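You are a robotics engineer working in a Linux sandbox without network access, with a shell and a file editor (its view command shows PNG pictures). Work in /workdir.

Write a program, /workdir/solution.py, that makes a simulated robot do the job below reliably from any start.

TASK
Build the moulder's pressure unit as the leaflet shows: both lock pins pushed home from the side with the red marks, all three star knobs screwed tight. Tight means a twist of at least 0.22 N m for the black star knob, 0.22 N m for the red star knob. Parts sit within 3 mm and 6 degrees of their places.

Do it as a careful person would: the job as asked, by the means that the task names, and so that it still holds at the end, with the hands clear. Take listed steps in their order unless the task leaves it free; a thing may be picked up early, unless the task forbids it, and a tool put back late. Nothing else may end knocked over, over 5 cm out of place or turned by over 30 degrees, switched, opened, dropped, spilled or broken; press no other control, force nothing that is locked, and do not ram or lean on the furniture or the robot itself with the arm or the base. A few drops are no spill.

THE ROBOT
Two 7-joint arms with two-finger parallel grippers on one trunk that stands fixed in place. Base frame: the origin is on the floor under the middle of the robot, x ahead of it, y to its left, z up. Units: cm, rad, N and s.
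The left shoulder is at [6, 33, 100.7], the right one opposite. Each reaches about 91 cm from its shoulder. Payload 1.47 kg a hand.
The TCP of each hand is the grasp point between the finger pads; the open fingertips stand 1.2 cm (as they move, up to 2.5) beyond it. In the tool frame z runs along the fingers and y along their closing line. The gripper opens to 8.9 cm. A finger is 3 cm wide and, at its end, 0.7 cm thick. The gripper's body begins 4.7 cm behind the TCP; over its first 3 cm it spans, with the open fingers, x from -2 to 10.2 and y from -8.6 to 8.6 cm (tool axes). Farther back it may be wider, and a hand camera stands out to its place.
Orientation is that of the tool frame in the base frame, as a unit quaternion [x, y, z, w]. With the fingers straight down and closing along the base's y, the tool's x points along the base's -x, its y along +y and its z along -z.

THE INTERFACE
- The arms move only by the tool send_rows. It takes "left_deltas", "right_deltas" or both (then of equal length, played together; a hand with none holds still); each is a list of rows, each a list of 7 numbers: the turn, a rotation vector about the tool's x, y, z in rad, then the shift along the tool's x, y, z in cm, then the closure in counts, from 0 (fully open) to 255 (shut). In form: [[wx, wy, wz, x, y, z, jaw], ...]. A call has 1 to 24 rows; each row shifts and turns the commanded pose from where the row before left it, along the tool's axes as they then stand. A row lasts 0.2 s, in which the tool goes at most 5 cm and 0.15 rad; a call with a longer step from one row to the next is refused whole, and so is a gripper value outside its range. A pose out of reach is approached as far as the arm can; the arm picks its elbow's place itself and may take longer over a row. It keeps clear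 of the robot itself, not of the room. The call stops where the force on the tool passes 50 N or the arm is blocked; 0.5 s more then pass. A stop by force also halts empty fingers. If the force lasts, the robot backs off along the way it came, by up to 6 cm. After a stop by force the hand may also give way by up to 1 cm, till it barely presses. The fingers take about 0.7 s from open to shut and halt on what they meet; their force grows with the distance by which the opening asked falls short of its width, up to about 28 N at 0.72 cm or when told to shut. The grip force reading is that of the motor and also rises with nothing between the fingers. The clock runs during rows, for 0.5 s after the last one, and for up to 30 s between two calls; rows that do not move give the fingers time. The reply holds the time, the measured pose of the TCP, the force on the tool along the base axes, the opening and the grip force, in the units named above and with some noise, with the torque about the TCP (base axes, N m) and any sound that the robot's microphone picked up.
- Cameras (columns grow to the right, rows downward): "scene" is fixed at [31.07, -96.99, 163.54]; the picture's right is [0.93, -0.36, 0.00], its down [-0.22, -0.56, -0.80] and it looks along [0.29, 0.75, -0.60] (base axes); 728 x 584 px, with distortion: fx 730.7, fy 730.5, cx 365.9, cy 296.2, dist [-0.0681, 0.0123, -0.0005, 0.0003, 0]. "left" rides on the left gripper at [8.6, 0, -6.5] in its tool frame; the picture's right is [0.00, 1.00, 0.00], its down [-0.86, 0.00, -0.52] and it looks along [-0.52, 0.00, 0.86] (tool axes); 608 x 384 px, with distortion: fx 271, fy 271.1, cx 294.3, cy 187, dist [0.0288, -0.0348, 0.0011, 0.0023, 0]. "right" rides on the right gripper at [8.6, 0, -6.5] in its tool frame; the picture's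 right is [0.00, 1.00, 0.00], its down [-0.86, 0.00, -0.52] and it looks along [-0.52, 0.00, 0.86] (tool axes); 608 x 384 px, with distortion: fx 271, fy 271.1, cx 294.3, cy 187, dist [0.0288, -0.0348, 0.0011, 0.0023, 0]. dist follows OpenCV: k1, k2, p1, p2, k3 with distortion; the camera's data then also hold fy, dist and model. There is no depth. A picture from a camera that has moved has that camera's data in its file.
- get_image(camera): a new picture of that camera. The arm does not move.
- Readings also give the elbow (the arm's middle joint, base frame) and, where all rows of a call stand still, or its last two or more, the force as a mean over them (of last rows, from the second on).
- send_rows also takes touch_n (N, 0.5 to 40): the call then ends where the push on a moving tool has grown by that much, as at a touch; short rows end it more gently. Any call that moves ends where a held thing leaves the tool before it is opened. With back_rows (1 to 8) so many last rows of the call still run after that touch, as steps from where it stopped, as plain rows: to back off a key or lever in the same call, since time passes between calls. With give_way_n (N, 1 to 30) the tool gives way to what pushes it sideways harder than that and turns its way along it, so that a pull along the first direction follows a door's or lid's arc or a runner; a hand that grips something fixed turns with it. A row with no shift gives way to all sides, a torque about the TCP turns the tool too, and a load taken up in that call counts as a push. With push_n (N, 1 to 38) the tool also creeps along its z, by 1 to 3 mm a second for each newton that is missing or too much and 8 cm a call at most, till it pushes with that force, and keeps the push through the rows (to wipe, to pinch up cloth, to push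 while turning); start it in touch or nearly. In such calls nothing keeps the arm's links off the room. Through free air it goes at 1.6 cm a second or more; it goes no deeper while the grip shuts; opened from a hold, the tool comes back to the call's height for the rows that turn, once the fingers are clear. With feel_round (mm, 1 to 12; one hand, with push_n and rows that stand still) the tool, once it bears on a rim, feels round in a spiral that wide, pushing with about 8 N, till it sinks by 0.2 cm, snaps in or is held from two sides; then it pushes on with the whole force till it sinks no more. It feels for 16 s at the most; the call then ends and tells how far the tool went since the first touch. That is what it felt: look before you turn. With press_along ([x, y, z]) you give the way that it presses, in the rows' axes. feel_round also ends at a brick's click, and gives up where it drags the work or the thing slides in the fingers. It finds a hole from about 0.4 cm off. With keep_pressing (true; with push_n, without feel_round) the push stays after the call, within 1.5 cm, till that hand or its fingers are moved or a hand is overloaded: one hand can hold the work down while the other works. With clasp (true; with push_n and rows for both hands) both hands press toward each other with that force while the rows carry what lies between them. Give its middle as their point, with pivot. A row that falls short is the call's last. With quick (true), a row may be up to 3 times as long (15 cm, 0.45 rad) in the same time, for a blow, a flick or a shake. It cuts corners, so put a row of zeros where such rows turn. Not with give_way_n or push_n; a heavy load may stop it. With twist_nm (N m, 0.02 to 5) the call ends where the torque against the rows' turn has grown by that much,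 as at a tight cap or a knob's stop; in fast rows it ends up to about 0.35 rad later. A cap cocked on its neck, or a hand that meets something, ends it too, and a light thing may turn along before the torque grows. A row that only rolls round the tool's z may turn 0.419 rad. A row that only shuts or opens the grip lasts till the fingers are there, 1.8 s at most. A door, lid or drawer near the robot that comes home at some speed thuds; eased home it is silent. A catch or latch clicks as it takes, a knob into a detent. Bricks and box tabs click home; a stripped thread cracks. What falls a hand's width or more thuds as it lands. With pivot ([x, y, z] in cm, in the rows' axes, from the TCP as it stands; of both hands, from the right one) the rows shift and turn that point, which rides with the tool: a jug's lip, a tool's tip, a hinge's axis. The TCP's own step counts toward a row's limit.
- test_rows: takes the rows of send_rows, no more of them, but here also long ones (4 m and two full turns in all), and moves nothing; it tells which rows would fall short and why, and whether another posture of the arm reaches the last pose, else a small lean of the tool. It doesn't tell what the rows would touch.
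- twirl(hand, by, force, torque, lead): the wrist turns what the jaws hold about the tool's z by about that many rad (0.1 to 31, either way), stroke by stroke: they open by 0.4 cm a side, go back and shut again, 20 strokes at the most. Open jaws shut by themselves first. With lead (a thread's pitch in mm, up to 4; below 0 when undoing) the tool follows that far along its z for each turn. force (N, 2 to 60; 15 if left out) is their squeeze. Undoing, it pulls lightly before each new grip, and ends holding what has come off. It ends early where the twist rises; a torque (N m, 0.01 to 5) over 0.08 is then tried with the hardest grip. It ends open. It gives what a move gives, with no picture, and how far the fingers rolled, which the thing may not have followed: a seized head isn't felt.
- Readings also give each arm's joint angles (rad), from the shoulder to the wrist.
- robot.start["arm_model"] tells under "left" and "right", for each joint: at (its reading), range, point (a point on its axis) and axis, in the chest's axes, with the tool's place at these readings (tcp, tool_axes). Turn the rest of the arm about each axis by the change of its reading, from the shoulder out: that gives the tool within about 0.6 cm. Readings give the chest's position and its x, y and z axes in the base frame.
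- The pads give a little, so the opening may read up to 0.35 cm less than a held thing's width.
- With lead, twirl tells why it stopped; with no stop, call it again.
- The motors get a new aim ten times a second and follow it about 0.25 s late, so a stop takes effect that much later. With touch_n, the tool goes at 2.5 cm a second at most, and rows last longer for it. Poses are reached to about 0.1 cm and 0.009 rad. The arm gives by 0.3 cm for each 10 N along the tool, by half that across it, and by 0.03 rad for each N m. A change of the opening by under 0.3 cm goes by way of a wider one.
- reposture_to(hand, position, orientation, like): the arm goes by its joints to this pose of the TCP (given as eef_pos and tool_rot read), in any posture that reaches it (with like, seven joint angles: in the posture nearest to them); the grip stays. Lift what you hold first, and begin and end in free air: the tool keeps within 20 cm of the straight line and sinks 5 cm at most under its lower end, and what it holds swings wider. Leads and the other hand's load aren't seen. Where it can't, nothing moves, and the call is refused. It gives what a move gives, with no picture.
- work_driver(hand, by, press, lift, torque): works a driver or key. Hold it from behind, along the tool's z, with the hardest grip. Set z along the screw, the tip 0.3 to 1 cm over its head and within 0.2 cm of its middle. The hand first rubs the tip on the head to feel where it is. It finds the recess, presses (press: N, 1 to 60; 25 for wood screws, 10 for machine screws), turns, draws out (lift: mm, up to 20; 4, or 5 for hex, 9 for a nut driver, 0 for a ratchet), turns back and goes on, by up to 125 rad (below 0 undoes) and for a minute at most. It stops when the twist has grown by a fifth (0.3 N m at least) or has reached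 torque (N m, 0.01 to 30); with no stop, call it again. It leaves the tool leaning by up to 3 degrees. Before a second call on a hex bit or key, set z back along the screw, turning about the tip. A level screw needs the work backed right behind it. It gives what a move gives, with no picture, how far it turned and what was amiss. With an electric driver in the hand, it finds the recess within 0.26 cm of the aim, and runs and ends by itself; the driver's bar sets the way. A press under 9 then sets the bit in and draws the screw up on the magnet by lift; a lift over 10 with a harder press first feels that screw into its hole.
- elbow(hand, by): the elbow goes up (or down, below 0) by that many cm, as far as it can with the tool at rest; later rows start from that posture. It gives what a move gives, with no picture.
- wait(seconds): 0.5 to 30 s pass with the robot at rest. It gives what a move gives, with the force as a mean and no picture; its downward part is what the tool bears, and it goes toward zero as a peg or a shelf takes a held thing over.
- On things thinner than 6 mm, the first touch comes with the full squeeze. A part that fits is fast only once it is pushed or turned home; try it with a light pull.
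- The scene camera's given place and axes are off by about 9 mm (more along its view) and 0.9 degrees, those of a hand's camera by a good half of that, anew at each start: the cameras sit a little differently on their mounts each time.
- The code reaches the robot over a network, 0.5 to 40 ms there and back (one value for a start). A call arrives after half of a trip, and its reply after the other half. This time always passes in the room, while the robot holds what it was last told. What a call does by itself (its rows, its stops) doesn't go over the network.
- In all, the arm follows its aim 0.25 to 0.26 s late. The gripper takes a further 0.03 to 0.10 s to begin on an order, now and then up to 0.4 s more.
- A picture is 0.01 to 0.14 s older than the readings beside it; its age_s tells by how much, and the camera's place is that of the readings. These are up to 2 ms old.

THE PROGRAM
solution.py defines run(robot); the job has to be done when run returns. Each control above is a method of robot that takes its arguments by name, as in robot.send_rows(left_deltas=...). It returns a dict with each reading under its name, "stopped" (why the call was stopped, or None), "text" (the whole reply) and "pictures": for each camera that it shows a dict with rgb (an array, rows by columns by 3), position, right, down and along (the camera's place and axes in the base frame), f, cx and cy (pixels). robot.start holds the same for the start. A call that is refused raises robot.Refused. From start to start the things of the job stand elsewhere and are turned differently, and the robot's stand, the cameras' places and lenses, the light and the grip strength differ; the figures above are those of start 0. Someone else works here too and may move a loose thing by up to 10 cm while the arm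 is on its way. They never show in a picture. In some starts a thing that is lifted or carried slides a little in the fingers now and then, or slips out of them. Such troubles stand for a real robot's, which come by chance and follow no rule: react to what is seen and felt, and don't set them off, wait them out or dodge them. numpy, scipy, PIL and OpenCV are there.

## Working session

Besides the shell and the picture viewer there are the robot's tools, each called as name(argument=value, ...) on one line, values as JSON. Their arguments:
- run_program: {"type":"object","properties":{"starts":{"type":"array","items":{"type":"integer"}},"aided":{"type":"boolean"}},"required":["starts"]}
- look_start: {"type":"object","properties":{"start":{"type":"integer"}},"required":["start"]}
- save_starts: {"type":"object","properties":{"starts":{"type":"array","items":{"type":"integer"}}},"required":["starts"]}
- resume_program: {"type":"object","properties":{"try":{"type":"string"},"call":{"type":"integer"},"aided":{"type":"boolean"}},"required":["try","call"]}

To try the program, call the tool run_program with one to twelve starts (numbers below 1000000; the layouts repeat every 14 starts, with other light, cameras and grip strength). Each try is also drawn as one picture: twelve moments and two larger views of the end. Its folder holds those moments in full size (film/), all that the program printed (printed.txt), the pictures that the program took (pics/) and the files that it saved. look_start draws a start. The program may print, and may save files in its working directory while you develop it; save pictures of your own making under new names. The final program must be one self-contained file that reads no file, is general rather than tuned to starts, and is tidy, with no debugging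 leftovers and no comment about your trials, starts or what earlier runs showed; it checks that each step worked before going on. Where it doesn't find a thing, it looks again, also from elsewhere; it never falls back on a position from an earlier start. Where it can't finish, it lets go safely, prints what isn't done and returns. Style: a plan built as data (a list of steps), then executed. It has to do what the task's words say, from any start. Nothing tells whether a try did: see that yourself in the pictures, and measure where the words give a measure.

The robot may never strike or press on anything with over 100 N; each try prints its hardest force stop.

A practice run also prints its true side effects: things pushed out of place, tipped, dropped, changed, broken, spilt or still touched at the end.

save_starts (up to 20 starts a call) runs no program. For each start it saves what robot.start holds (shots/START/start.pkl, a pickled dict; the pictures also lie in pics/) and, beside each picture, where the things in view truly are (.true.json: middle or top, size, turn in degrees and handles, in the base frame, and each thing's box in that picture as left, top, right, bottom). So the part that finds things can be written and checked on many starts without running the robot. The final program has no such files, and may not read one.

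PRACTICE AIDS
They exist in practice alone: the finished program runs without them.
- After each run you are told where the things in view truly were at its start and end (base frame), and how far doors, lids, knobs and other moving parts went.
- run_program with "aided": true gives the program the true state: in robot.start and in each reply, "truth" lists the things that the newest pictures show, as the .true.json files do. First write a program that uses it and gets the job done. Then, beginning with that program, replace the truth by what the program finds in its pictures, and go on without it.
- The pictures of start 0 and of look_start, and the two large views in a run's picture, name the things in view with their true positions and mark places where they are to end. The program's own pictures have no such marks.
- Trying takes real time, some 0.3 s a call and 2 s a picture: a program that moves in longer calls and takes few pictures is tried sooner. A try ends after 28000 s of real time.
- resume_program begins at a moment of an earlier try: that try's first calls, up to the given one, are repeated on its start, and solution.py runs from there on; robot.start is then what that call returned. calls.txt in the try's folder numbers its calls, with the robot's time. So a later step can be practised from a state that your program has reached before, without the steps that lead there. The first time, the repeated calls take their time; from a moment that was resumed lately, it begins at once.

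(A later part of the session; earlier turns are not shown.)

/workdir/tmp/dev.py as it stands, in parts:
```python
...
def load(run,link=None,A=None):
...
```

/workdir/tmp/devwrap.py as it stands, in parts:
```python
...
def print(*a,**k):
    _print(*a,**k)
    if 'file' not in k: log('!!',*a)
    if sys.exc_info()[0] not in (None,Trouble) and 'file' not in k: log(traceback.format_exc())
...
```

View /workdir/tmp/a.png

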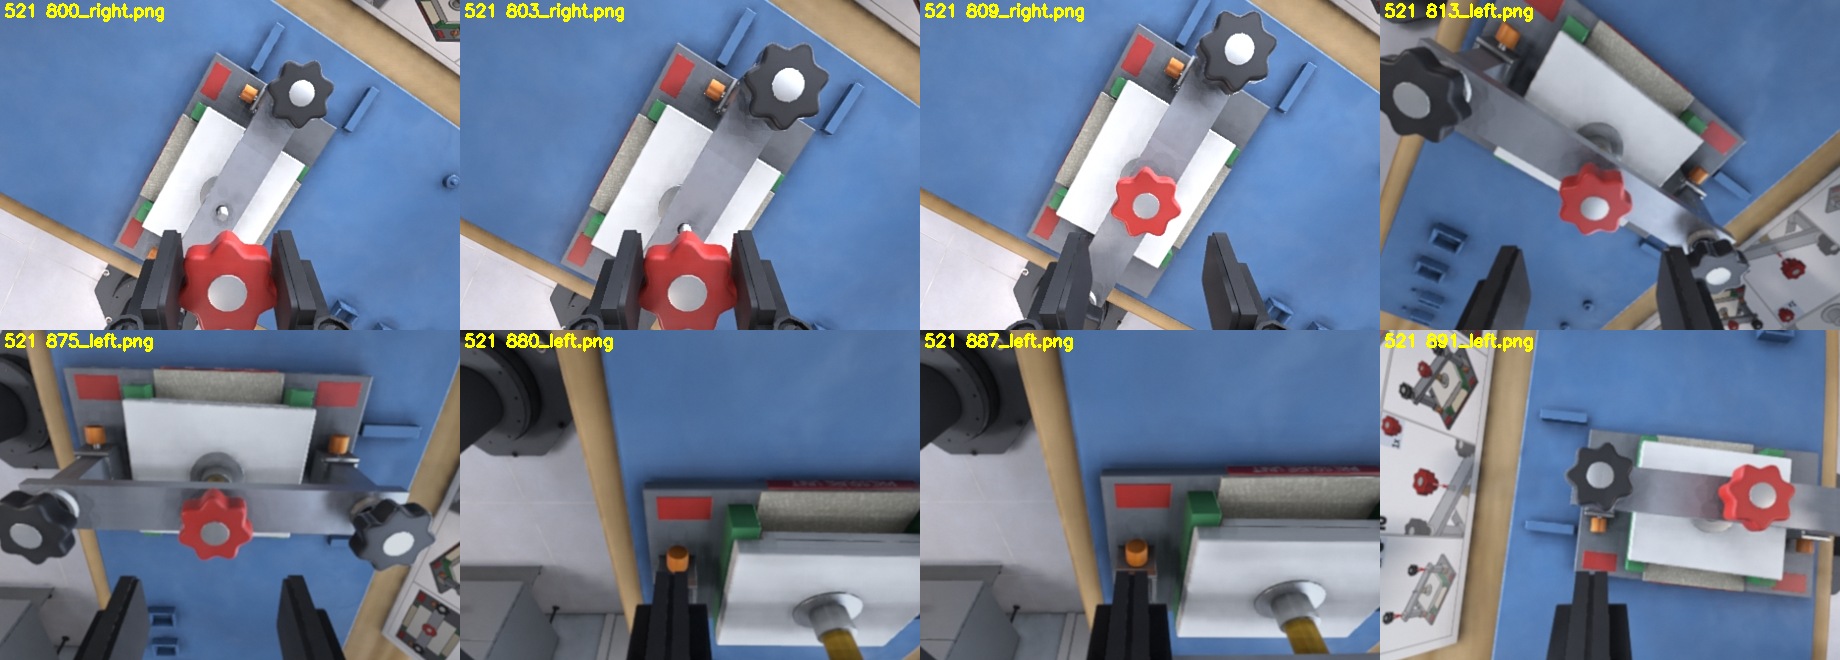

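run_program(starts=[529,530,531,532,533,534,535,536,537,538], aided=false)

```text
start 529: the program ran to its end; ended at 1487 s after 996 calls; force stops 0; side effects: none; picture: runs/029_start529/film.png
truly, at the start (base frame, cm): moulder bed middle [64.6, 8.6, 77.0], turned -179.0 degrees; side guide middle [64.1, 50.3, 76.0], turned 12.0 degrees; bridge upright middle [59.5, -9.5, 80.2], turned -90.0 degrees; lock pin middle [60.9, -22.0, 76.3], turned -90.0 degrees; nylon washer middle [80.5, -10.5, 75.9], turned -90.0 degrees; side guide middle [79.9, 32.9, 76.1], turned -180.0 degrees; bridge upright middle [59.5, -16.0, 80.2], turned -90.0 degrees; lock pin middle [60.9, -27.0, 76.3], turned -90.0 degrees; nylon washer middle [80.5, -17.0, 75.9], turned -90.0 degrees; pressure plate middle [60.1, 31.1, 79.2], turned 75.0 degrees; gap sleeve middle [54.5, -9.9, 76.1], turned 10.0 degrees; bridge bar middle [81.5, 9.5, 76.5], turned -90.0 degrees; black star knob middle [70.5, -9.5, 76.3], turned -90.0 degrees; black star knob middle [73.3, -20.3, 76.3], turned 171.0 degrees; red star knob middle [59.6, -36.1, 75.3], turned 102.0 degrees
truly, at the end (base frame, cm): moulder bed middle [64.6, 8.6, 77.0], turned -179.0 degrees; side guide middle [58.6, 8.4, 77.4], turned -180.0 degrees; bridge upright middle [74.6, 8.6, 81.5], turned -1.0 degrees; lock pin middle [54.7, 8.7, 77.6], turned 180.0 degrees; nylon washer middle [54.7, 8.4, 85.0], turned -57.0 degrees; side guide middle [70.7, 8.6, 77.4], turned 0.0 degrees; bridge upright middle [54.6, 8.4, 81.5], turned -1.0 degrees; lock pin middle [74.7, 9.0, 77.6], turned -179.0 degrees; nylon washer middle [74.7, 8.6, 85.0], turned -104.0 degrees; pressure plate middle [64.7, 8.5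, 82.1], turned 0.0 degrees; gap sleeve middle [64.7, 8.5, 82.7], turned 45.0 degrees; bridge bar middle [64.7, 8.4, 84.3], turned 1.0 degrees; black star knob middle [74.6, 8.6, 86.6], turned -97.0 degrees; black star knob middle [54.6, 8.4, 86.6], turned 173.0 degrees; red star knob middle [64.7, 8.5, 86.1], turned 73.0 degrees
put on side guide 2: the side guide slipped from the fingers
The side guide has left the fingers.
put on the gap sleeve: the right arm did not get through: stopped (right hand): the held thing left the tool; the commanded pose is now the measured one
The gap sleeve has left the fingers.
put on the gap sleeve: the right hand was stopped: the hand fell short
The pressure unit is built.

start 530: the program ran to its end; ended at 1108 s after 731 calls; force stops 0; side effects: none; picture: runs/029_start530/film.png
truly, at the start (base frame, cm): moulder bed middle [69.7, 9.8, 77.0], turned -91.0 degrees; side guide middle [73.5, 31.2, 76.1], turned 179.0 degrees; bridge upright middle [59.5, -9.5, 80.2], turned -90.0 degrees; lock pin middle [60.9, -22.0, 76.3], turned -90.0 degrees; nylon washer middle [80.5, -10.5, 75.9], turned -90.0 degrees; side guide middle [60.6, 57.2, 75.1], turned 163.0 degrees; bridge upright middle [59.5, -16.0, 80.2], turned -90.0 degrees; lock pin middle [60.9, -27.0, 76.3], turned -90.0 degrees; nylon washer middle [80.5, -17.0, 75.9], turned -90.0 degrees; pressure plate middle [62.7, 34.8, 79.2], turned 6.0 degrees; gap sleeve middle [57.4, -33.4, 75.1], turned 49.0 degrees; bridge bar middle [81.5, 9.5, 76.5], turned -90.0 degrees; black star knob middle [77.1, -36.7, 75.3], turned -19.0 degrees; black star knob middle [75.5, -17.0, 76.3], turned -176.0 degrees; red star knob middle [91.2, -28.4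, 75.3], turned -71.0 degrees
truly, at the end (base frame, cm): moulder bed middle [69.7, 9.8, 77.0], turned -91.0 degrees; side guide middle [70.0, 15.8, 77.4], turned -92.0 degrees; bridge upright middle [70.0, 19.8, 81.5], turned -93.0 degrees; lock pin middle [69.3, -0.2, 77.6], turned -90.0 degrees; nylon washer middle [70.0, 19.8, 85.0], turned 8.0 degrees; side guide middle [69.8, 3.8, 77.4], turned 88.0 degrees; bridge upright middle [69.6, -0.2, 81.5], turned -93.0 degrees; lock pin middle [69.6, 19.8, 77.6], turned -91.0 degrees; nylon washer middle [69.6, -0.2, 85.0], turned -62.0 degrees; pressure plate middle [69.8, 9.8, 82.1], turned -92.0 degrees; bridge bar middle [69.9, 9.7, 84.3], turned -91.0 degrees; black star knob middle [70.0, 19.8, 86.6], turned 13.0 degrees; black star knob middle [69.6, -0.2, 86.6], turned 168.0 degrees; red star knob middle [69.8, 9.8, 86.1], turned -72.0 degrees
put on washer 2: the right arm did not get through: stopped (right hand): the held thing left the tool; the commanded pose is now the measured one
The washer has left the fingers.
The pressure unit is built.

start 531: the program ran to its end; ended at 1028 s after 697 calls; force stops 0; side effects: none; picture: runs/029_start531/film.png
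truly, at the start (base frame, cm): moulder bed middle [65.4, 4.5, 77.0], turned -90.0 degrees; side guide middle [66.5, 36.5, 76.1], turned -90.0 degrees; bridge upright middle [59.5, -14.5, 80.2], turned -90.0 degrees; lock pin middle [60.9, -27.0, 76.3], turned -90.0 degrees; nylon washer middle [80.5, -15.5, 75.9], turned -90.0 degrees; side guide middle [67.9, 45.7, 75.9], turned -57.0 degrees; bridge upright middle [59.5, -21.0, 80.2], turned -90.0 degrees; lock pin middle [60.9, -32.0, 76.3], turned -90.0 degrees; nylon washer middle [80.5, -22.0, 75.9], turned -90.0 degrees; pressure plate middle [60.3, 28.2, 79.2], turned -179.0 degrees; gap sleeve middle [87.8, -33.5, 75.1], turned 94.0 degrees; bridge bar middle [81.5, 4.5, 76.5], turned -90.0 degrees; black star knob middle [54.0, 13.7, 76.3], turned 163.0 degrees; black star knob middle [65.9, -41.3, 75.3], turned -120.0 degrees; red star knob middle [73.8, -27.2, 76.3], turned 75.0 degrees; blue parts board middle [69.5, 4.5, 75.2], turned -90.0 degrees
truly, at the end (base frame, cm): moulder bed middle [65.4, 4.5, 77.0], turned -90.0 degrees; side guide middle [65.5, 10.6, 77.4], turned -90.0 degrees; bridge upright middle [65.5, -5.5, 81.5], turned -92.0 degrees; lock pin middle [65.2, 14.6, 77.6], turned -91.0 degrees; nylon washer middle [65.5, -5.5, 85.0], turned -61.0 degrees; side guide middle [65.5, -1.5, 77.4], turned -91.0 degrees; bridge upright middle [65.5, 14.5, 81.5], turned -92.0 degrees; lock pin middle [65.1, -5.5, 77.6], turned -91.0 degrees; nylon washer middle [65.5, 14.5, 85.0], turned -55.0 degrees; pressure plate middle [65.5, 4.5, 82.1], turned 89.0 degrees; bridge bar middle [65.5, 4.5, 84.3], turned -90.0 degrees; black star knob middle [65.5, 14.5, 86.6], turned 147.0 degrees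; black star knob middle [65.5, -5.5, 86.6], turned -114.0 degrees; red star knob middle [65.5, 4.5, 86.1], turned 75.0 degrees
The pressure unit is built.

start 532: the program ran to its end; ended at 988 s after 678 calls; force stops 0; side effects: none; picture: runs/029_start532/film.png
truly, at the start (base frame, cm): moulder bed middle [66.0, 7.4, 77.0], turned 83.0 degrees; side guide middle [76.3, 39.7, 76.1], turned -119.0 degrees; bridge upright middle [59.5, -9.5, 80.2], turned -90.0 degrees; lock pin middle [60.9, -22.0, 76.3], turned -90.0 degrees; nylon washer middle [80.5, -10.5, 75.9], turned -90.0 degrees; side guide middle [62.2, 49.3, 76.1], turned 162.0 degrees; bridge upright middle [59.5, -16.0, 80.2], turned -90.0 degrees; lock pin middle [60.9, -27.0, 76.3], turned -90.0 degrees; nylon washer middle [80.5, -17.0, 75.9], turned -90.0 degrees; pressure plate middle [60.8, 29.7, 79.2], turned 174.0 degrees; gap sleeve middle [54.9, -19.1, 76.1], turned -53.0 degrees; bridge bar middle [81.5, 9.5, 76.5], turned -90.0 degrees; black star knob middle [74.7, -14.8, 76.3], turned 132.0 degrees; black star knob middle [75.1, -36.8, 75.3], turned -119.0 degrees; red star knob middle [91.2, -28.1, 75.3], turned -123.0 degrees
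truly, at the end (base frame, cm): moulder bed middle [65.9, 7.4, 77.0], turned 83.0 degrees; side guide middle [66.5, 13.3, 77.4], turned -97.0 degrees; bridge upright middle [64.6, -2.6, 81.5], turned -99.0 degrees; lock pin middle [67.3, 17.2, 77.6], turned 82.0 degrees; nylon washer middle [67.0, 17.2, 85.0], turned -78.0 degrees; side guide middle [65.0, 1.4, 77.4], turned 83.0 degrees; bridge upright middle [67.0, 17.3, 81.5], turned -99.0 degrees; lock pin middle [64.9, -2.6, 77.6], turned 83.0 degrees; nylon washer middle [64.6, -2.6, 85.0], turned -68.0 degrees; pressure plate middle [65.9, 7.4, 82.1], turned 82.0 degrees; gap sleeve middle [65.8, 7.4, 82.7], turned -33.0 degrees; bridge bar middle [65.7, 7.3, 84.3], turned -97.0 degrees; black star knob middle [67.0, 17.3, 86.6], turned 111.0 degrees; black star knob middle [64.6, -2.6, 86.6], turned -119.0 degrees; red star knob middle [65.9, 7.4, 86.1], turned -123.0 degrees
The pressure unit is built.

start 533: the program ran to its end; ended at 1174 s after 799 calls; force stops 0; side effects: none; picture: runs/029_start533/film.png
truly, at the start (base frame, cm): moulder bed middle [65.4, 4.5, 77.0], turned -90.0 degrees; side guide middle [76.9, 24.7, 76.1], turned 10.0 degrees; bridge upright middle [59.5, -14.5, 80.2], turned -90.0 degrees; lock pin middle [60.9, -27.0, 76.3], turned -90.0 degrees; nylon washer middle [80.5, -15.5, 75.9], turned -90.0 degrees; side guide middle [63.3, 51.4, 75.1], turned -119.0 degrees; bridge upright middle [59.5, -21.0, 80.2], turned -90.0 degrees; lock pin middle [60.9, -32.0, 76.3], turned -90.0 degrees; nylon washer middle [80.5, -22.0, 75.9], turned -90.0 degrees; pressure plate middle [63.5, 26.0, 79.2], turned -90.0 degrees; gap sleeve middle [83.4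, -28.9, 76.1], turned -44.0 degrees; bridge bar middle [81.5, 4.5, 76.5], turned -90.0 degrees; black star knob middle [59.5, -40.3, 75.3], turned 138.0 degrees; black star knob middle [75.1, -28.9, 76.3], turned 120.0 degrees; red star knob middle [74.0, -15.7, 76.3], turned 90.0 degrees
truly, at the end (base frame, cm): moulder bed middle [65.4, 4.5, 77.0], turned -90.0 degrees; side guide middle [65.6, 10.5, 77.4], turned 89.0 degrees; bridge upright middle [65.5, -5.5, 81.5], turned -91.0 degrees; lock pin middle [65.2, 14.6, 77.6], turned -90.0 degrees; nylon washer middle [65.5, -5.6, 85.0], turned -67.0 degrees; side guide middle [65.5, -1.5, 77.4], turned -91.0 degrees; bridge upright middle [65.5, 14.5, 81.5], turned -91.0 degrees; lock pin middle [65.2, -5.6, 77.6], turned -90.0 degrees; nylon washer middle [65.5, 14.4, 85.0], turned -55.0 degrees; pressure plate middle [65.5, 4.4, 82.1], turned -91.0 degrees; gap sleeve middle [65.6, 4.5, 82.7], turned 27.0 degrees; bridge bar middle [65.5, 4.4, 84.3], turned -90.0 degrees; black star knob middle [65.5, 14.5, 86.6], turned 163.0 degrees; black star knob middle [65.5, -5.5, 86.6], turned 126.0 degrees; red star knob middle [65.5, 4.4, 86.1], turned 70.0 degrees
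put on the gap sleeve: the gap sleeve is not where it was
The pressure unit is built.

start 534: the program ran to its end; ended at 1068 s after 719 calls; force stops 0; side effects: none; picture: runs/029_start534/film.png
truly, at the start (base frame, cm): moulder bed middle [65.3, 6.5, 77.0], turned -65.0 degrees; side guide middle [61.3, 31.5, 76.1], turned 72.0 degrees; bridge upright middle [59.5, -14.5, 80.2], turned -90.0 degrees; lock pin middle [60.9, -27.0, 76.3], turned -90.0 degrees; nylon washer middle [80.5, -15.5, 75.9], turned -90.0 degrees; side guide middle [76.8, 35.1, 76.1], turned 171.0 degrees; bridge upright middle [59.5, -21.0, 80.2], turned -90.0 degrees; lock pin middle [60.9, -32.0, 76.3], turned -90.0 degrees; nylon washer middle [80.5, -22.0, 75.9], turned -90.0 degrees; pressure plate middle [59.9, 48.0, 78.9], turned 47.0 degrees; gap sleeve middle [54.0, -37.7, 75.1], turned 175.0 degrees; bridge bar middle [81.5, 4.5, 76.5], turned -90.0 degrees; black star knob middle [71.6, -36.9, 75.7], turned -58.0 degrees; black star knob middle [69.5, -43.6, 75.3], turned -154.0 degrees; red star knob middle [74.2, -27.0, 76.3], turned 149.0 degrees
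truly, at the end (base frame, cm): moulder bed middle [65.3, 6.5, 77.0], turned -65.0 degrees; side guide middle [68.0, 1.0, 77.4], turned 115.0 degrees; bridge upright middle [69.6, -2.6, 81.5], turned -67.0 degrees; lock pin middle [69.3, -2.7, 77.6], turned -63.0 degrees; nylon washer middle [69.6, -2.6, 85.0], turned -42.0 degrees; side guide middle [62.8, 11.9, 77.4], turned 114.0 degrees; bridge upright middle [61.2, 15.6, 81.5], turned -67.0 degrees; lock pin middle [60.9, 15.4, 77.6], turned -63.0 degrees; pressure plate middle [65.4, 6.5, 82.1], turned 114.0 degrees; bridge bar middle [65.4, 6.5, 84.3], turned -65.0 degrees; black star knob middle [61.2, 15.6, 86.6], turned 46.0 degrees; black star knob middle [69.6, -2.6, 86.6], turned -121.0 degrees; red star knob middle [65.4, 6.5, 86.1], turned -160.0 degrees
put on side guide 1: the left arm did not get through: stopped (left hand): the held thing left the tool; the commanded pose is now the measured one
The side guide has left the fingers.
put on side guide 2: the left hand was stopped: stopped in row 1 (left hand): the held thing left the tool; the commanded pose is now the measured one
The side guide has left the fingers.
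The pressure unit is built.

start 535: the program ran to its end; ended at 1134 s after 740 calls; force stops 0; side effects: none; picture: runs/029_start535/film.png
truly, at the start (base frame, cm): moulder bed middle [66.5, 7.3, 77.0], turned -180.0 degrees; side guide middle [66.5, 36.5, 76.1], turned -90.0 degrees; bridge upright middle [59.5, -14.5, 80.2], turned -90.0 degrees; lock pin middle [60.9, -27.0, 76.3], turned -90.0 degrees; nylon washer middle [80.5, -15.5, 75.9], turned -90.0 degrees; side guide middle [59.7, 47.5, 75.8], turned -173.0 degrees; bridge upright middle [59.5, -21.0, 80.2], turned -90.0 degrees; lock pin middle [60.9, -32.0, 76.3], turned -90.0 degrees; nylon washer middle [80.5, -22.0, 75.9], turned -90.0 degrees; pressure plate middle [68.2, 26.3, 79.2], turned 17.0 degrees; gap sleeve middle [50.9, -29.0, 74.9], turned -92.0 degrees; bridge bar middle [81.5, 4.5, 76.5], turned -90.0 degrees; black star knob middle [68.9, -6.9, 76.3], turned 131.0 degrees; black star knob middle [60.1, -6.8, 76.3], turned -4.0 degrees; red star knob middle [72.7, -20.1, 76.3], turned -85.0 degrees
truly, at the end (base frame, cm): moulder bed middle [66.5, 7.3, 77.0], turned -180.0 degrees; side guide middle [60.5, 7.2, 77.4], turned 179.0 degrees; bridge upright middle [56.5, 7.2, 81.5], turned -1.0 degrees; lock pin middle [56.5, 7.6, 77.6], turned 178.0 degrees; nylon washer middle [76.5, 7.3, 85.0], turned -91.0 degrees; side guide middle [72.6, 7.3, 77.4], turned -1.0 degrees; bridge upright middle [76.6, 7.2, 81.5], turned -1.0 degrees; lock pin middle [76.6, 7.6, 77.6], turned -180.0 degrees; nylon washer middle [56.5, 7.2, 85.0], turned -91.0 degrees; pressure plate middle [66.6, 7.2, 82.1], turned -1.0 degrees; gap sleeve middle [66.5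, 7.2, 82.7], turned 164.0 degrees; bridge bar middle [66.5, 7.2, 84.3], turned 1.0 degrees; black star knob middle [56.5, 7.2, 86.6], turned 105.0 degrees; black star knob middle [76.6, 7.2, 86.6], turned -45.0 degrees; red star knob middle [66.6, 7.2, 86.1], turned -105.0 degrees
The pressure unit is built.

start 536: the program ran to its end; ended at 1067 s after 724 calls; force stops 0; side effects: none; picture: runs/029_start536/film.png
truly, at the start (base frame, cm): moulder bed middle [58.2, 5.3, 77.0], turned -90.0 degrees; side guide middle [79.4, 30.4, 76.1], turned -95.0 degrees; bridge upright middle [59.5, -9.5, 80.2], turned -90.0 degrees; lock pin middle [60.9, -22.0, 76.3], turned -90.0 degrees; nylon washer middle [80.5, -10.5, 75.9], turned -90.0 degrees; side guide middle [61.9, 47.4, 76.1], turned -70.0 degrees; bridge upright middle [59.5, -16.0, 80.2], turned -90.0 degrees; lock pin middle [60.9, -27.0, 76.3], turned -90.0 degrees; nylon washer middle [80.5, -17.0, 75.9], turned -90.0 degrees; pressure plate middle [61.6, 31.3, 79.2], turned -102.0 degrees; gap sleeve middle [53.7, -24.8, 76.1], turned -99.0 degrees; bridge bar middle [81.5, 9.5, 76.5], turned -90.0 degrees; black star knob middle [69.4, -15.4, 76.3], turned -88.0 degrees; black star knob middle [74.2, -21.7, 76.3], turned -29.0 degrees; red star knob middle [70.5, -36.6, 75.3], turned 67.0 degrees
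truly, at the end (base frame, cm): moulder bed middle [58.2, 5.3, 77.0], turned -91.0 degrees; side guide middle [58.4, 11.3, 77.4], turned -91.0 degrees; bridge upright middle [58.4, 15.3, 81.5], turned -92.0 degrees; lock pin middle [57.8, -4.7, 77.6], turned -91.0 degrees; nylon washer middle [58.2, -4.7, 85.0], turned -60.0 degrees; side guide middle [58.2, -0.8, 77.4], turned -91.0 degrees; bridge upright middle [58.2, -4.7, 81.5], turned -92.0 degrees; lock pin middle [58.1, 15.3, 77.6], turned -92.0 degrees; nylon washer middle [58.4, 15.3, 85.0], turned 75.0 degrees; pressure plate middle [58.3, 5.3, 82.1], turned -92.0 degrees; bridge bar middle [58.3, 5.2, 84.3], turned -90.0 degrees; black star knob middle [58.4, 15.3, 86.6], turned -88.0 degrees; black star knob middle [58.2, -4.7, 86.6], turned -22.0 degrees; red star knob middle [58.3, 5.3, 86.1], turned 67.0 degrees
put on washer 1: the right arm did not get through: stopped (right hand): the held thing left the tool; the commanded pose is now the measured one
The washer has left the fingers.
The pressure unit is built.

start 537: the program ran to its end; ended at 1100 s after 747 calls; force stops 0; side effects: none; picture: runs/029_start537/film.png
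truly, at the start (base frame, cm): moulder bed middle [65.5, 13.7, 77.0], turned 7.0 degrees; side guide middle [63.5, 59.4, 75.1], turned -47.0 degrees; bridge upright middle [59.5, -9.5, 80.2], turned -90.0 degrees; lock pin middle [60.9, -22.0, 76.3], turned -90.0 degrees; nylon washer middle [80.5, -10.5, 75.9], turned -90.0 degrees; side guide middle [78.2, 35.7, 76.1], turned 166.0 degrees; bridge upright middle [59.5, -16.0, 80.2], turned -90.0 degrees; lock pin middle [60.9, -27.0, 76.3], turned -90.0 degrees; nylon washer middle [80.5, -17.0, 75.9], turned -90.0 degrees; pressure plate middle [60.4, 36.8, 79.2], turned -175.0 degrees; gap sleeve middle [75.8, -14.9, 76.1], turned 38.0 degrees; bridge bar middle [81.5, 9.5, 76.5], turned -90.0 degrees; black star knob middle [73.6, -24.0, 76.3], turned -81.0 degrees; black star knob middle [57.2, -34.4, 75.3], turned -8.0 degrees; red star knob middle [64.0, -34.9, 75.3], turned -82.0 degrees
truly, at the end (base frame, cm): moulder bed middle [65.5, 13.7, 77.0], turned 7.0 degrees; side guide middle [71.5, 14.6, 77.4], turned -174.0 degrees; bridge upright middle [55.6, 12.6, 81.5], turned 6.0 degrees; lock pin middle [75.5, 14.7, 77.6], turned 6.0 degrees; nylon washer middle [75.5, 15.1, 85.0], turned -97.0 degrees; side guide middle [59.6, 13.1, 77.4], turned 7.0 degrees; bridge upright middle [75.4, 15.1, 81.5], turned 6.0 degrees; lock pin middle [55.7, 12.2, 77.6], turned 8.0 degrees; pressure plate middle [65.5, 13.8, 82.1], turned -174.0 degrees; gap sleeve middle [65.6, 13.9, 82.7], turned 55.0 degrees; bridge bar middle [65.6, 13.8, 84.3], turned 8.0 degrees; black star knob middle [55.6, 12.6, 86.6], turned -82.0 degrees; black star knob middle [75.4, 15.1, 86.6], turned -15.0 degrees; red star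 knob middle [65.5, 13.8, 86.1], turned -81.0 degrees
put on side guide 2: the left arm did not get through: stopped (left hand): the held thing left the tool; the commanded pose is now the measured one
The side guide has left the fingers.
The pressure unit is built.

start 538: the program ran to its end; ended at 1106 s after 761 calls; force stops 0; side effects: none; picture: runs/029_start538/film.png
truly, at the start (base frame, cm): moulder bed middle [65.8, 18.1, 77.0], turned -96.0 degrees; side guide middle [53.5, 25.8, 76.1], turned -2.0 degrees; bridge upright middle [59.5, -4.5, 80.2], turned -90.0 degrees; lock pin middle [60.9, -17.0, 76.3], turned -90.0 degrees; nylon washer middle [80.5, -5.5, 75.9], turned -90.0 degrees; side guide middle [58.3, 47.4, 76.1], turned -80.0 degrees; bridge upright middle [59.5, -11.0, 80.2], turned -90.0 degrees; lock pin middle [60.9, -22.0, 76.3], turned -90.0 degrees; nylon washer middle [80.5, -12.0, 75.9], turned -90.0 degrees; pressure plate middle [71.7, 40.6, 79.2], turned 90.0 degrees; gap sleeve middle [85.1, -27.3, 75.1], turned 104.0 degrees; bridge bar middle [81.5, 14.5, 76.5], turned -90.0 degrees; black star knob middle [54.2, -9.5, 76.3], turned -172.0 degrees; black star knob middle [51.8, -1.0, 75.7], turned 160.0 degrees; red star knob middle [73.7, -31.3, 75.3], turned 114.0 degrees; blue parts board middle [69.5, 14.5, 75.2], turned -90.0 degrees
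truly, at the end (base frame, cm): moulder bed middle [65.8, 18.1, 77.0], turned -96.0 degrees; side guide middle [66.5, 24.1, 77.4], turned 83.0 degrees; bridge upright middle [64.8, 8.2, 81.5], turned -98.0 degrees; lock pin middle [64.5, 8.3, 77.6], turned -97.0 degrees; nylon washer middle [66.9, 28.0, 85.0], turned -78.0 degrees; side guide middle [65.3, 12.1, 77.4], turned -97.0 degrees; lock pin middle [66.6, 28.0, 77.6], turned -95.0 degrees; nylon washer middle [64.8, 8.2, 85.0], turned -67.0 degrees; pressure plate middle [65.9, 18.1, 82.1], turned 82.0 degrees; bridge bar middle [65.8, 18.0, 84.3], turned -96.0 degrees; black star knob middle [64.8, 8.2, 86.6], turned 179.0 degrees; black star knob middle [67.0, 28.0, 86.6], turned 142.0 degrees; red star knob middle [65.9, 18.1, 86.1], turned 149.0 degrees
put on side guide 1: the left hand was stopped: stopped in row 1 (left hand): the held thing left the tool; the commanded pose is now the measured one
The side guide has left the fingers.
The pressure unit is built.
```

```bash
cd /workdir && cmp solution.py tmp/solution_028.py && cmp solution.py runs/029_start538/solution.py && echo "delivered = tested" && grep -c "has left the fingers" runs/028_*/printed.txt runs/029_*/printed.txt && grep -nE "open\(|pickle|truth|imwrite|np\.(load|save)" solution.py; python - <<'EOF'
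import glob,cv2,numpy as np
ims=[]
for s in (530,531,534,536,538):
    fs=sorted([f for f in glob.glob(f'/workdir/runs/029_start{s}/pics/*.png') if 'scene' not in f],key=lambda f:int(f.split('/')[-1].split('_')[0]))
    def yellow(f):
        h=cv2.cvtColor(cv2.imread(f),cv2.COLOR_BGR2HSV); return ((h[...,0]>19)&(h[...,0]<32)&(h[...,1]>170)&(h[...,2]>60))[60:330,150:450].sum()
    for f in (max(fs[-34:-16],key=yellow),max(fs[-16:-2],key=yellow),fs[-2],fs[-1]):
        im=cv2.imread(f)[0:330,70:530].copy(); cv2.putText(im,f'{s} '+f.split('/')[-1],(4,16),0,.55,(0,255,255),2); ims.append(im)
cv2.imwrite('/workdir/tmp/a.png',np.vstack([np.hstack(ims[i:i+4]) for i in range(0,len(ims),4)]))
EOF
```

```text
delivered = tested
runs/028_start519/printed.txt:0
runs/028_start520/printed.txt:0
runs/028_start521/printed.txt:0
runs/028_start522/printed.txt:0
runs/028_start523/printed.txt:3
runs/028_start524/printed.txt:0
runs/028_start525/printed.txt:0
runs/028_start526/printed.txt:3
runs/028_start527/printed.txt:0
runs/028_start528/printed.txt:0
runs/029_start529/printed.txt:2
runs/029_start530/printed.txt:1
runs/029_start531/printed.txt:0
runs/029_start532/printed.txt:0
runs/029_start533/printed.txt:0
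runs/029_start534/printed.txt:2
runs/029_start535/printed.txt:0
runs/029_start536/printed.txt:1
runs/029_start537/printed.txt:1
runs/029_start538/printed.txt:1
```

View /workdir/tmp/a.png

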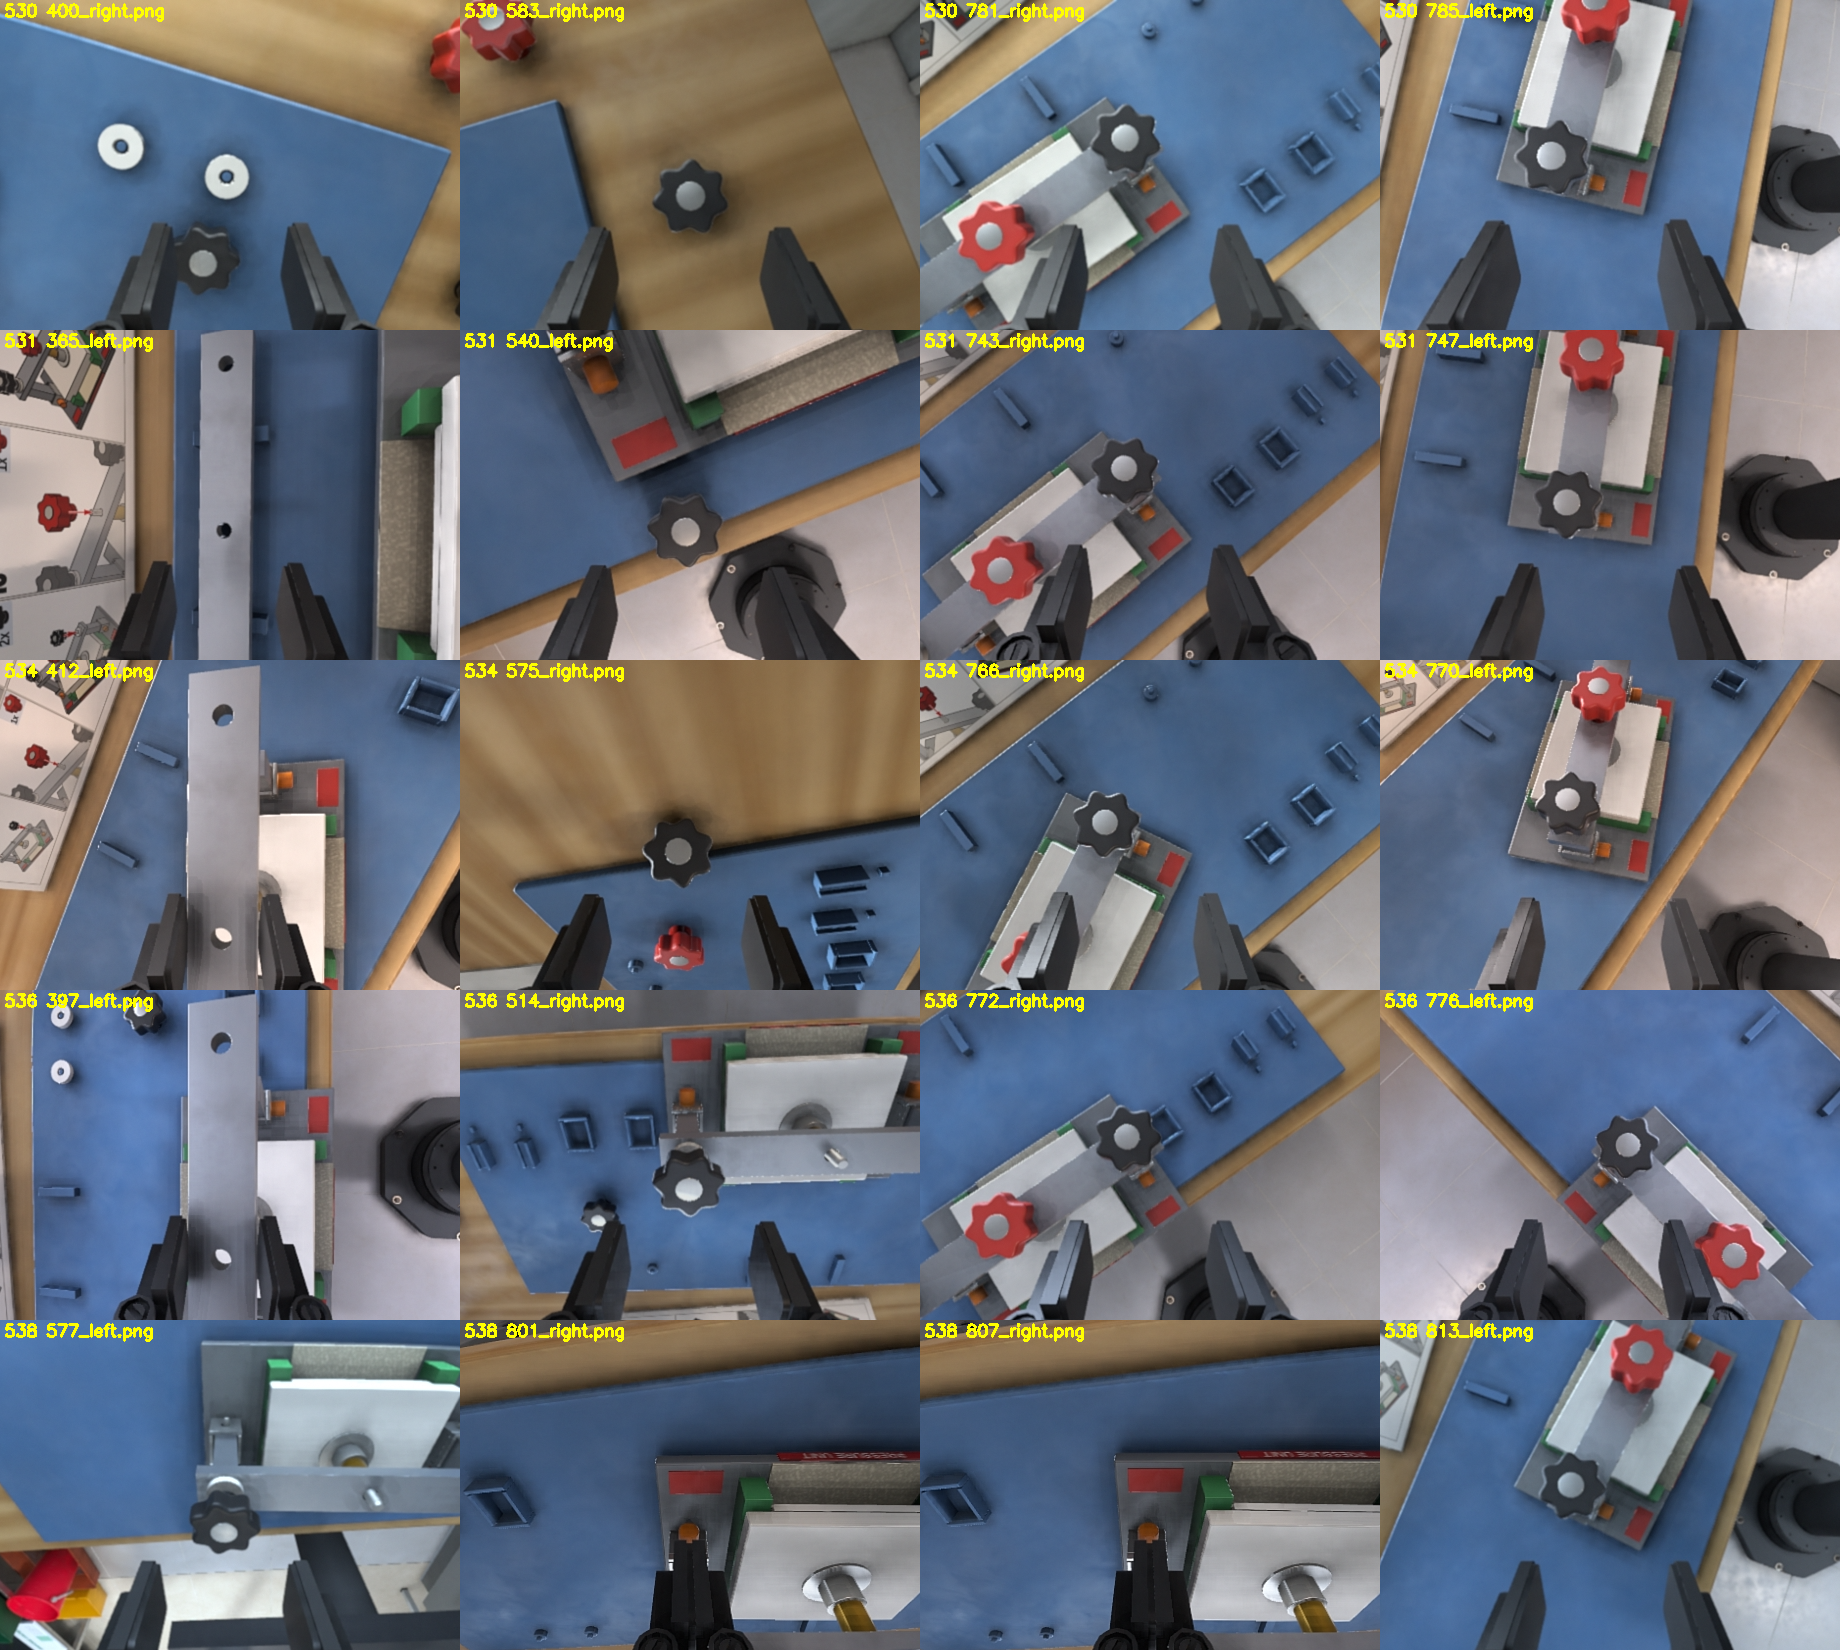

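```bash
cd /workdir && python - <<'EOF'
import glob,cv2,json,numpy as np
beds={519:(65.4,4.5),520:(65.4,6.5),522:(58.3,5.3),524:(65.9,18.1),525:(65.2,3.5),526:(65.3,8.9),527:(65.6,9.5),528:(70.6,10.9),530:(69.8,9.8),531:(65.5,4.5),534:(65.4,6.5),536:(58.3,5.3)}
ims=[]
for s,xy in beds.items():
    fs=sorted([f for f in glob.glob(f'/workdir/runs/02[89]_start{s}/pics/*.png') if 'scene' not in f],key=lambda f:int(f.split('/')[-1].split('_')[0]))
    good=[]
    for f in fs[len(fs)//3:]:
        j=json.load(open(f[:-3]+'json')); d=np.array([*xy,82.5])-j['position']; z=d@j['along']
        u,v=int(j['cx']+j['f']*(d@j['right'])/z),int(j['cy']+j['f']*(d@j['down'])/z)
        if z<5 or not(20<u<588 and 20<v<364): continue
        im=cv2.imread(f); h=cv2.cvtColor(im[v-20:v+20,u-20:u+20],cv2.COLOR_BGR2HSV)
        if ((h[...,0]>12)&(h[...,0]<34)&(h[...,1]>110)&(h[...,2]>40)).sum()>110:
            good.append((f,cv2.resize(cv2.copyMakeBorder(im,70,70,70,70,0)[v:v+140,u:u+140],None,fx=2,fy=2)))
    for f,im in (good[-2:] if len(good)>1 else good*2):
        im=im.copy(); cv2.putText(im,f'{s} '+f.split('/')[-1],(4,16),0,.55,(0,255,255),2); ims.append(im)
    print(s,len(good))
while len(ims)%6: ims.append(ims[0]*0)
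cv2.imwrite('/workdir/tmp/a.png',np.vstack([np.hstack(ims[i:i+6]) for i in range(0,len(ims),6)]))
EOF
```

```text
519 1
520 1
522 3
524 1
525 2
526 3
527 1
528 5
530 3
531 7
534 1
536 2
```

View /workdir/tmp/a.png

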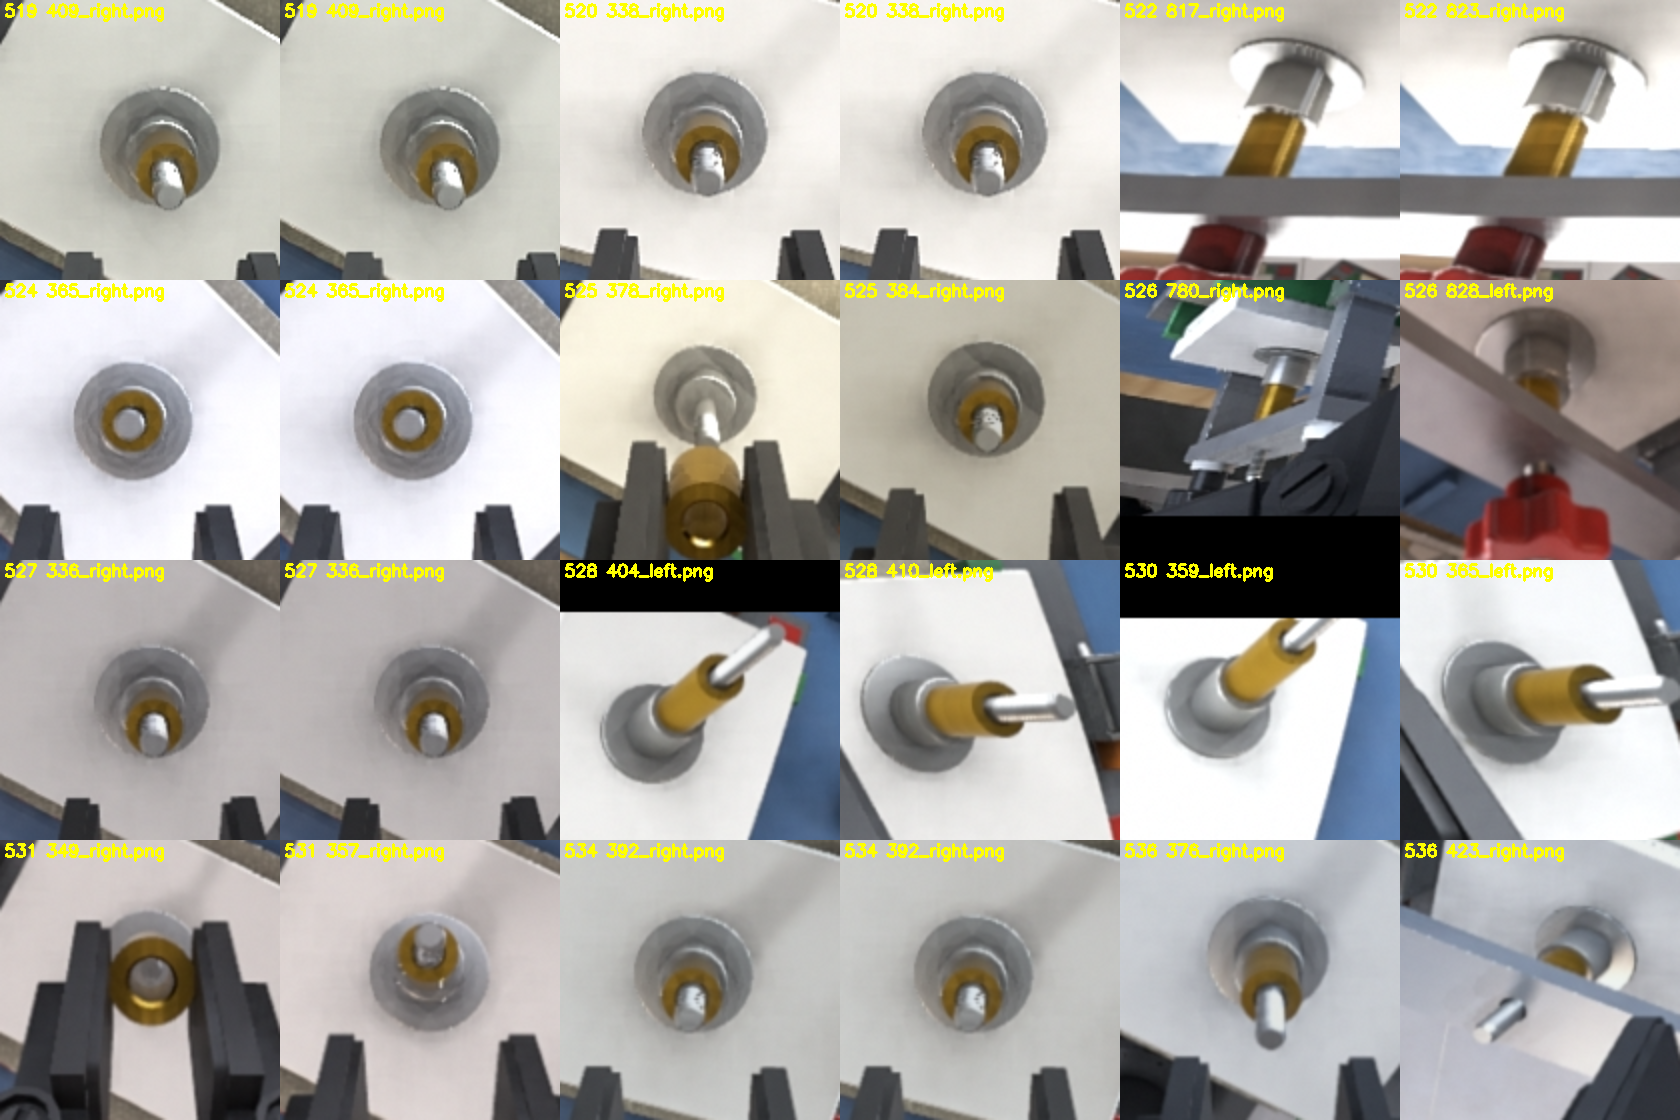

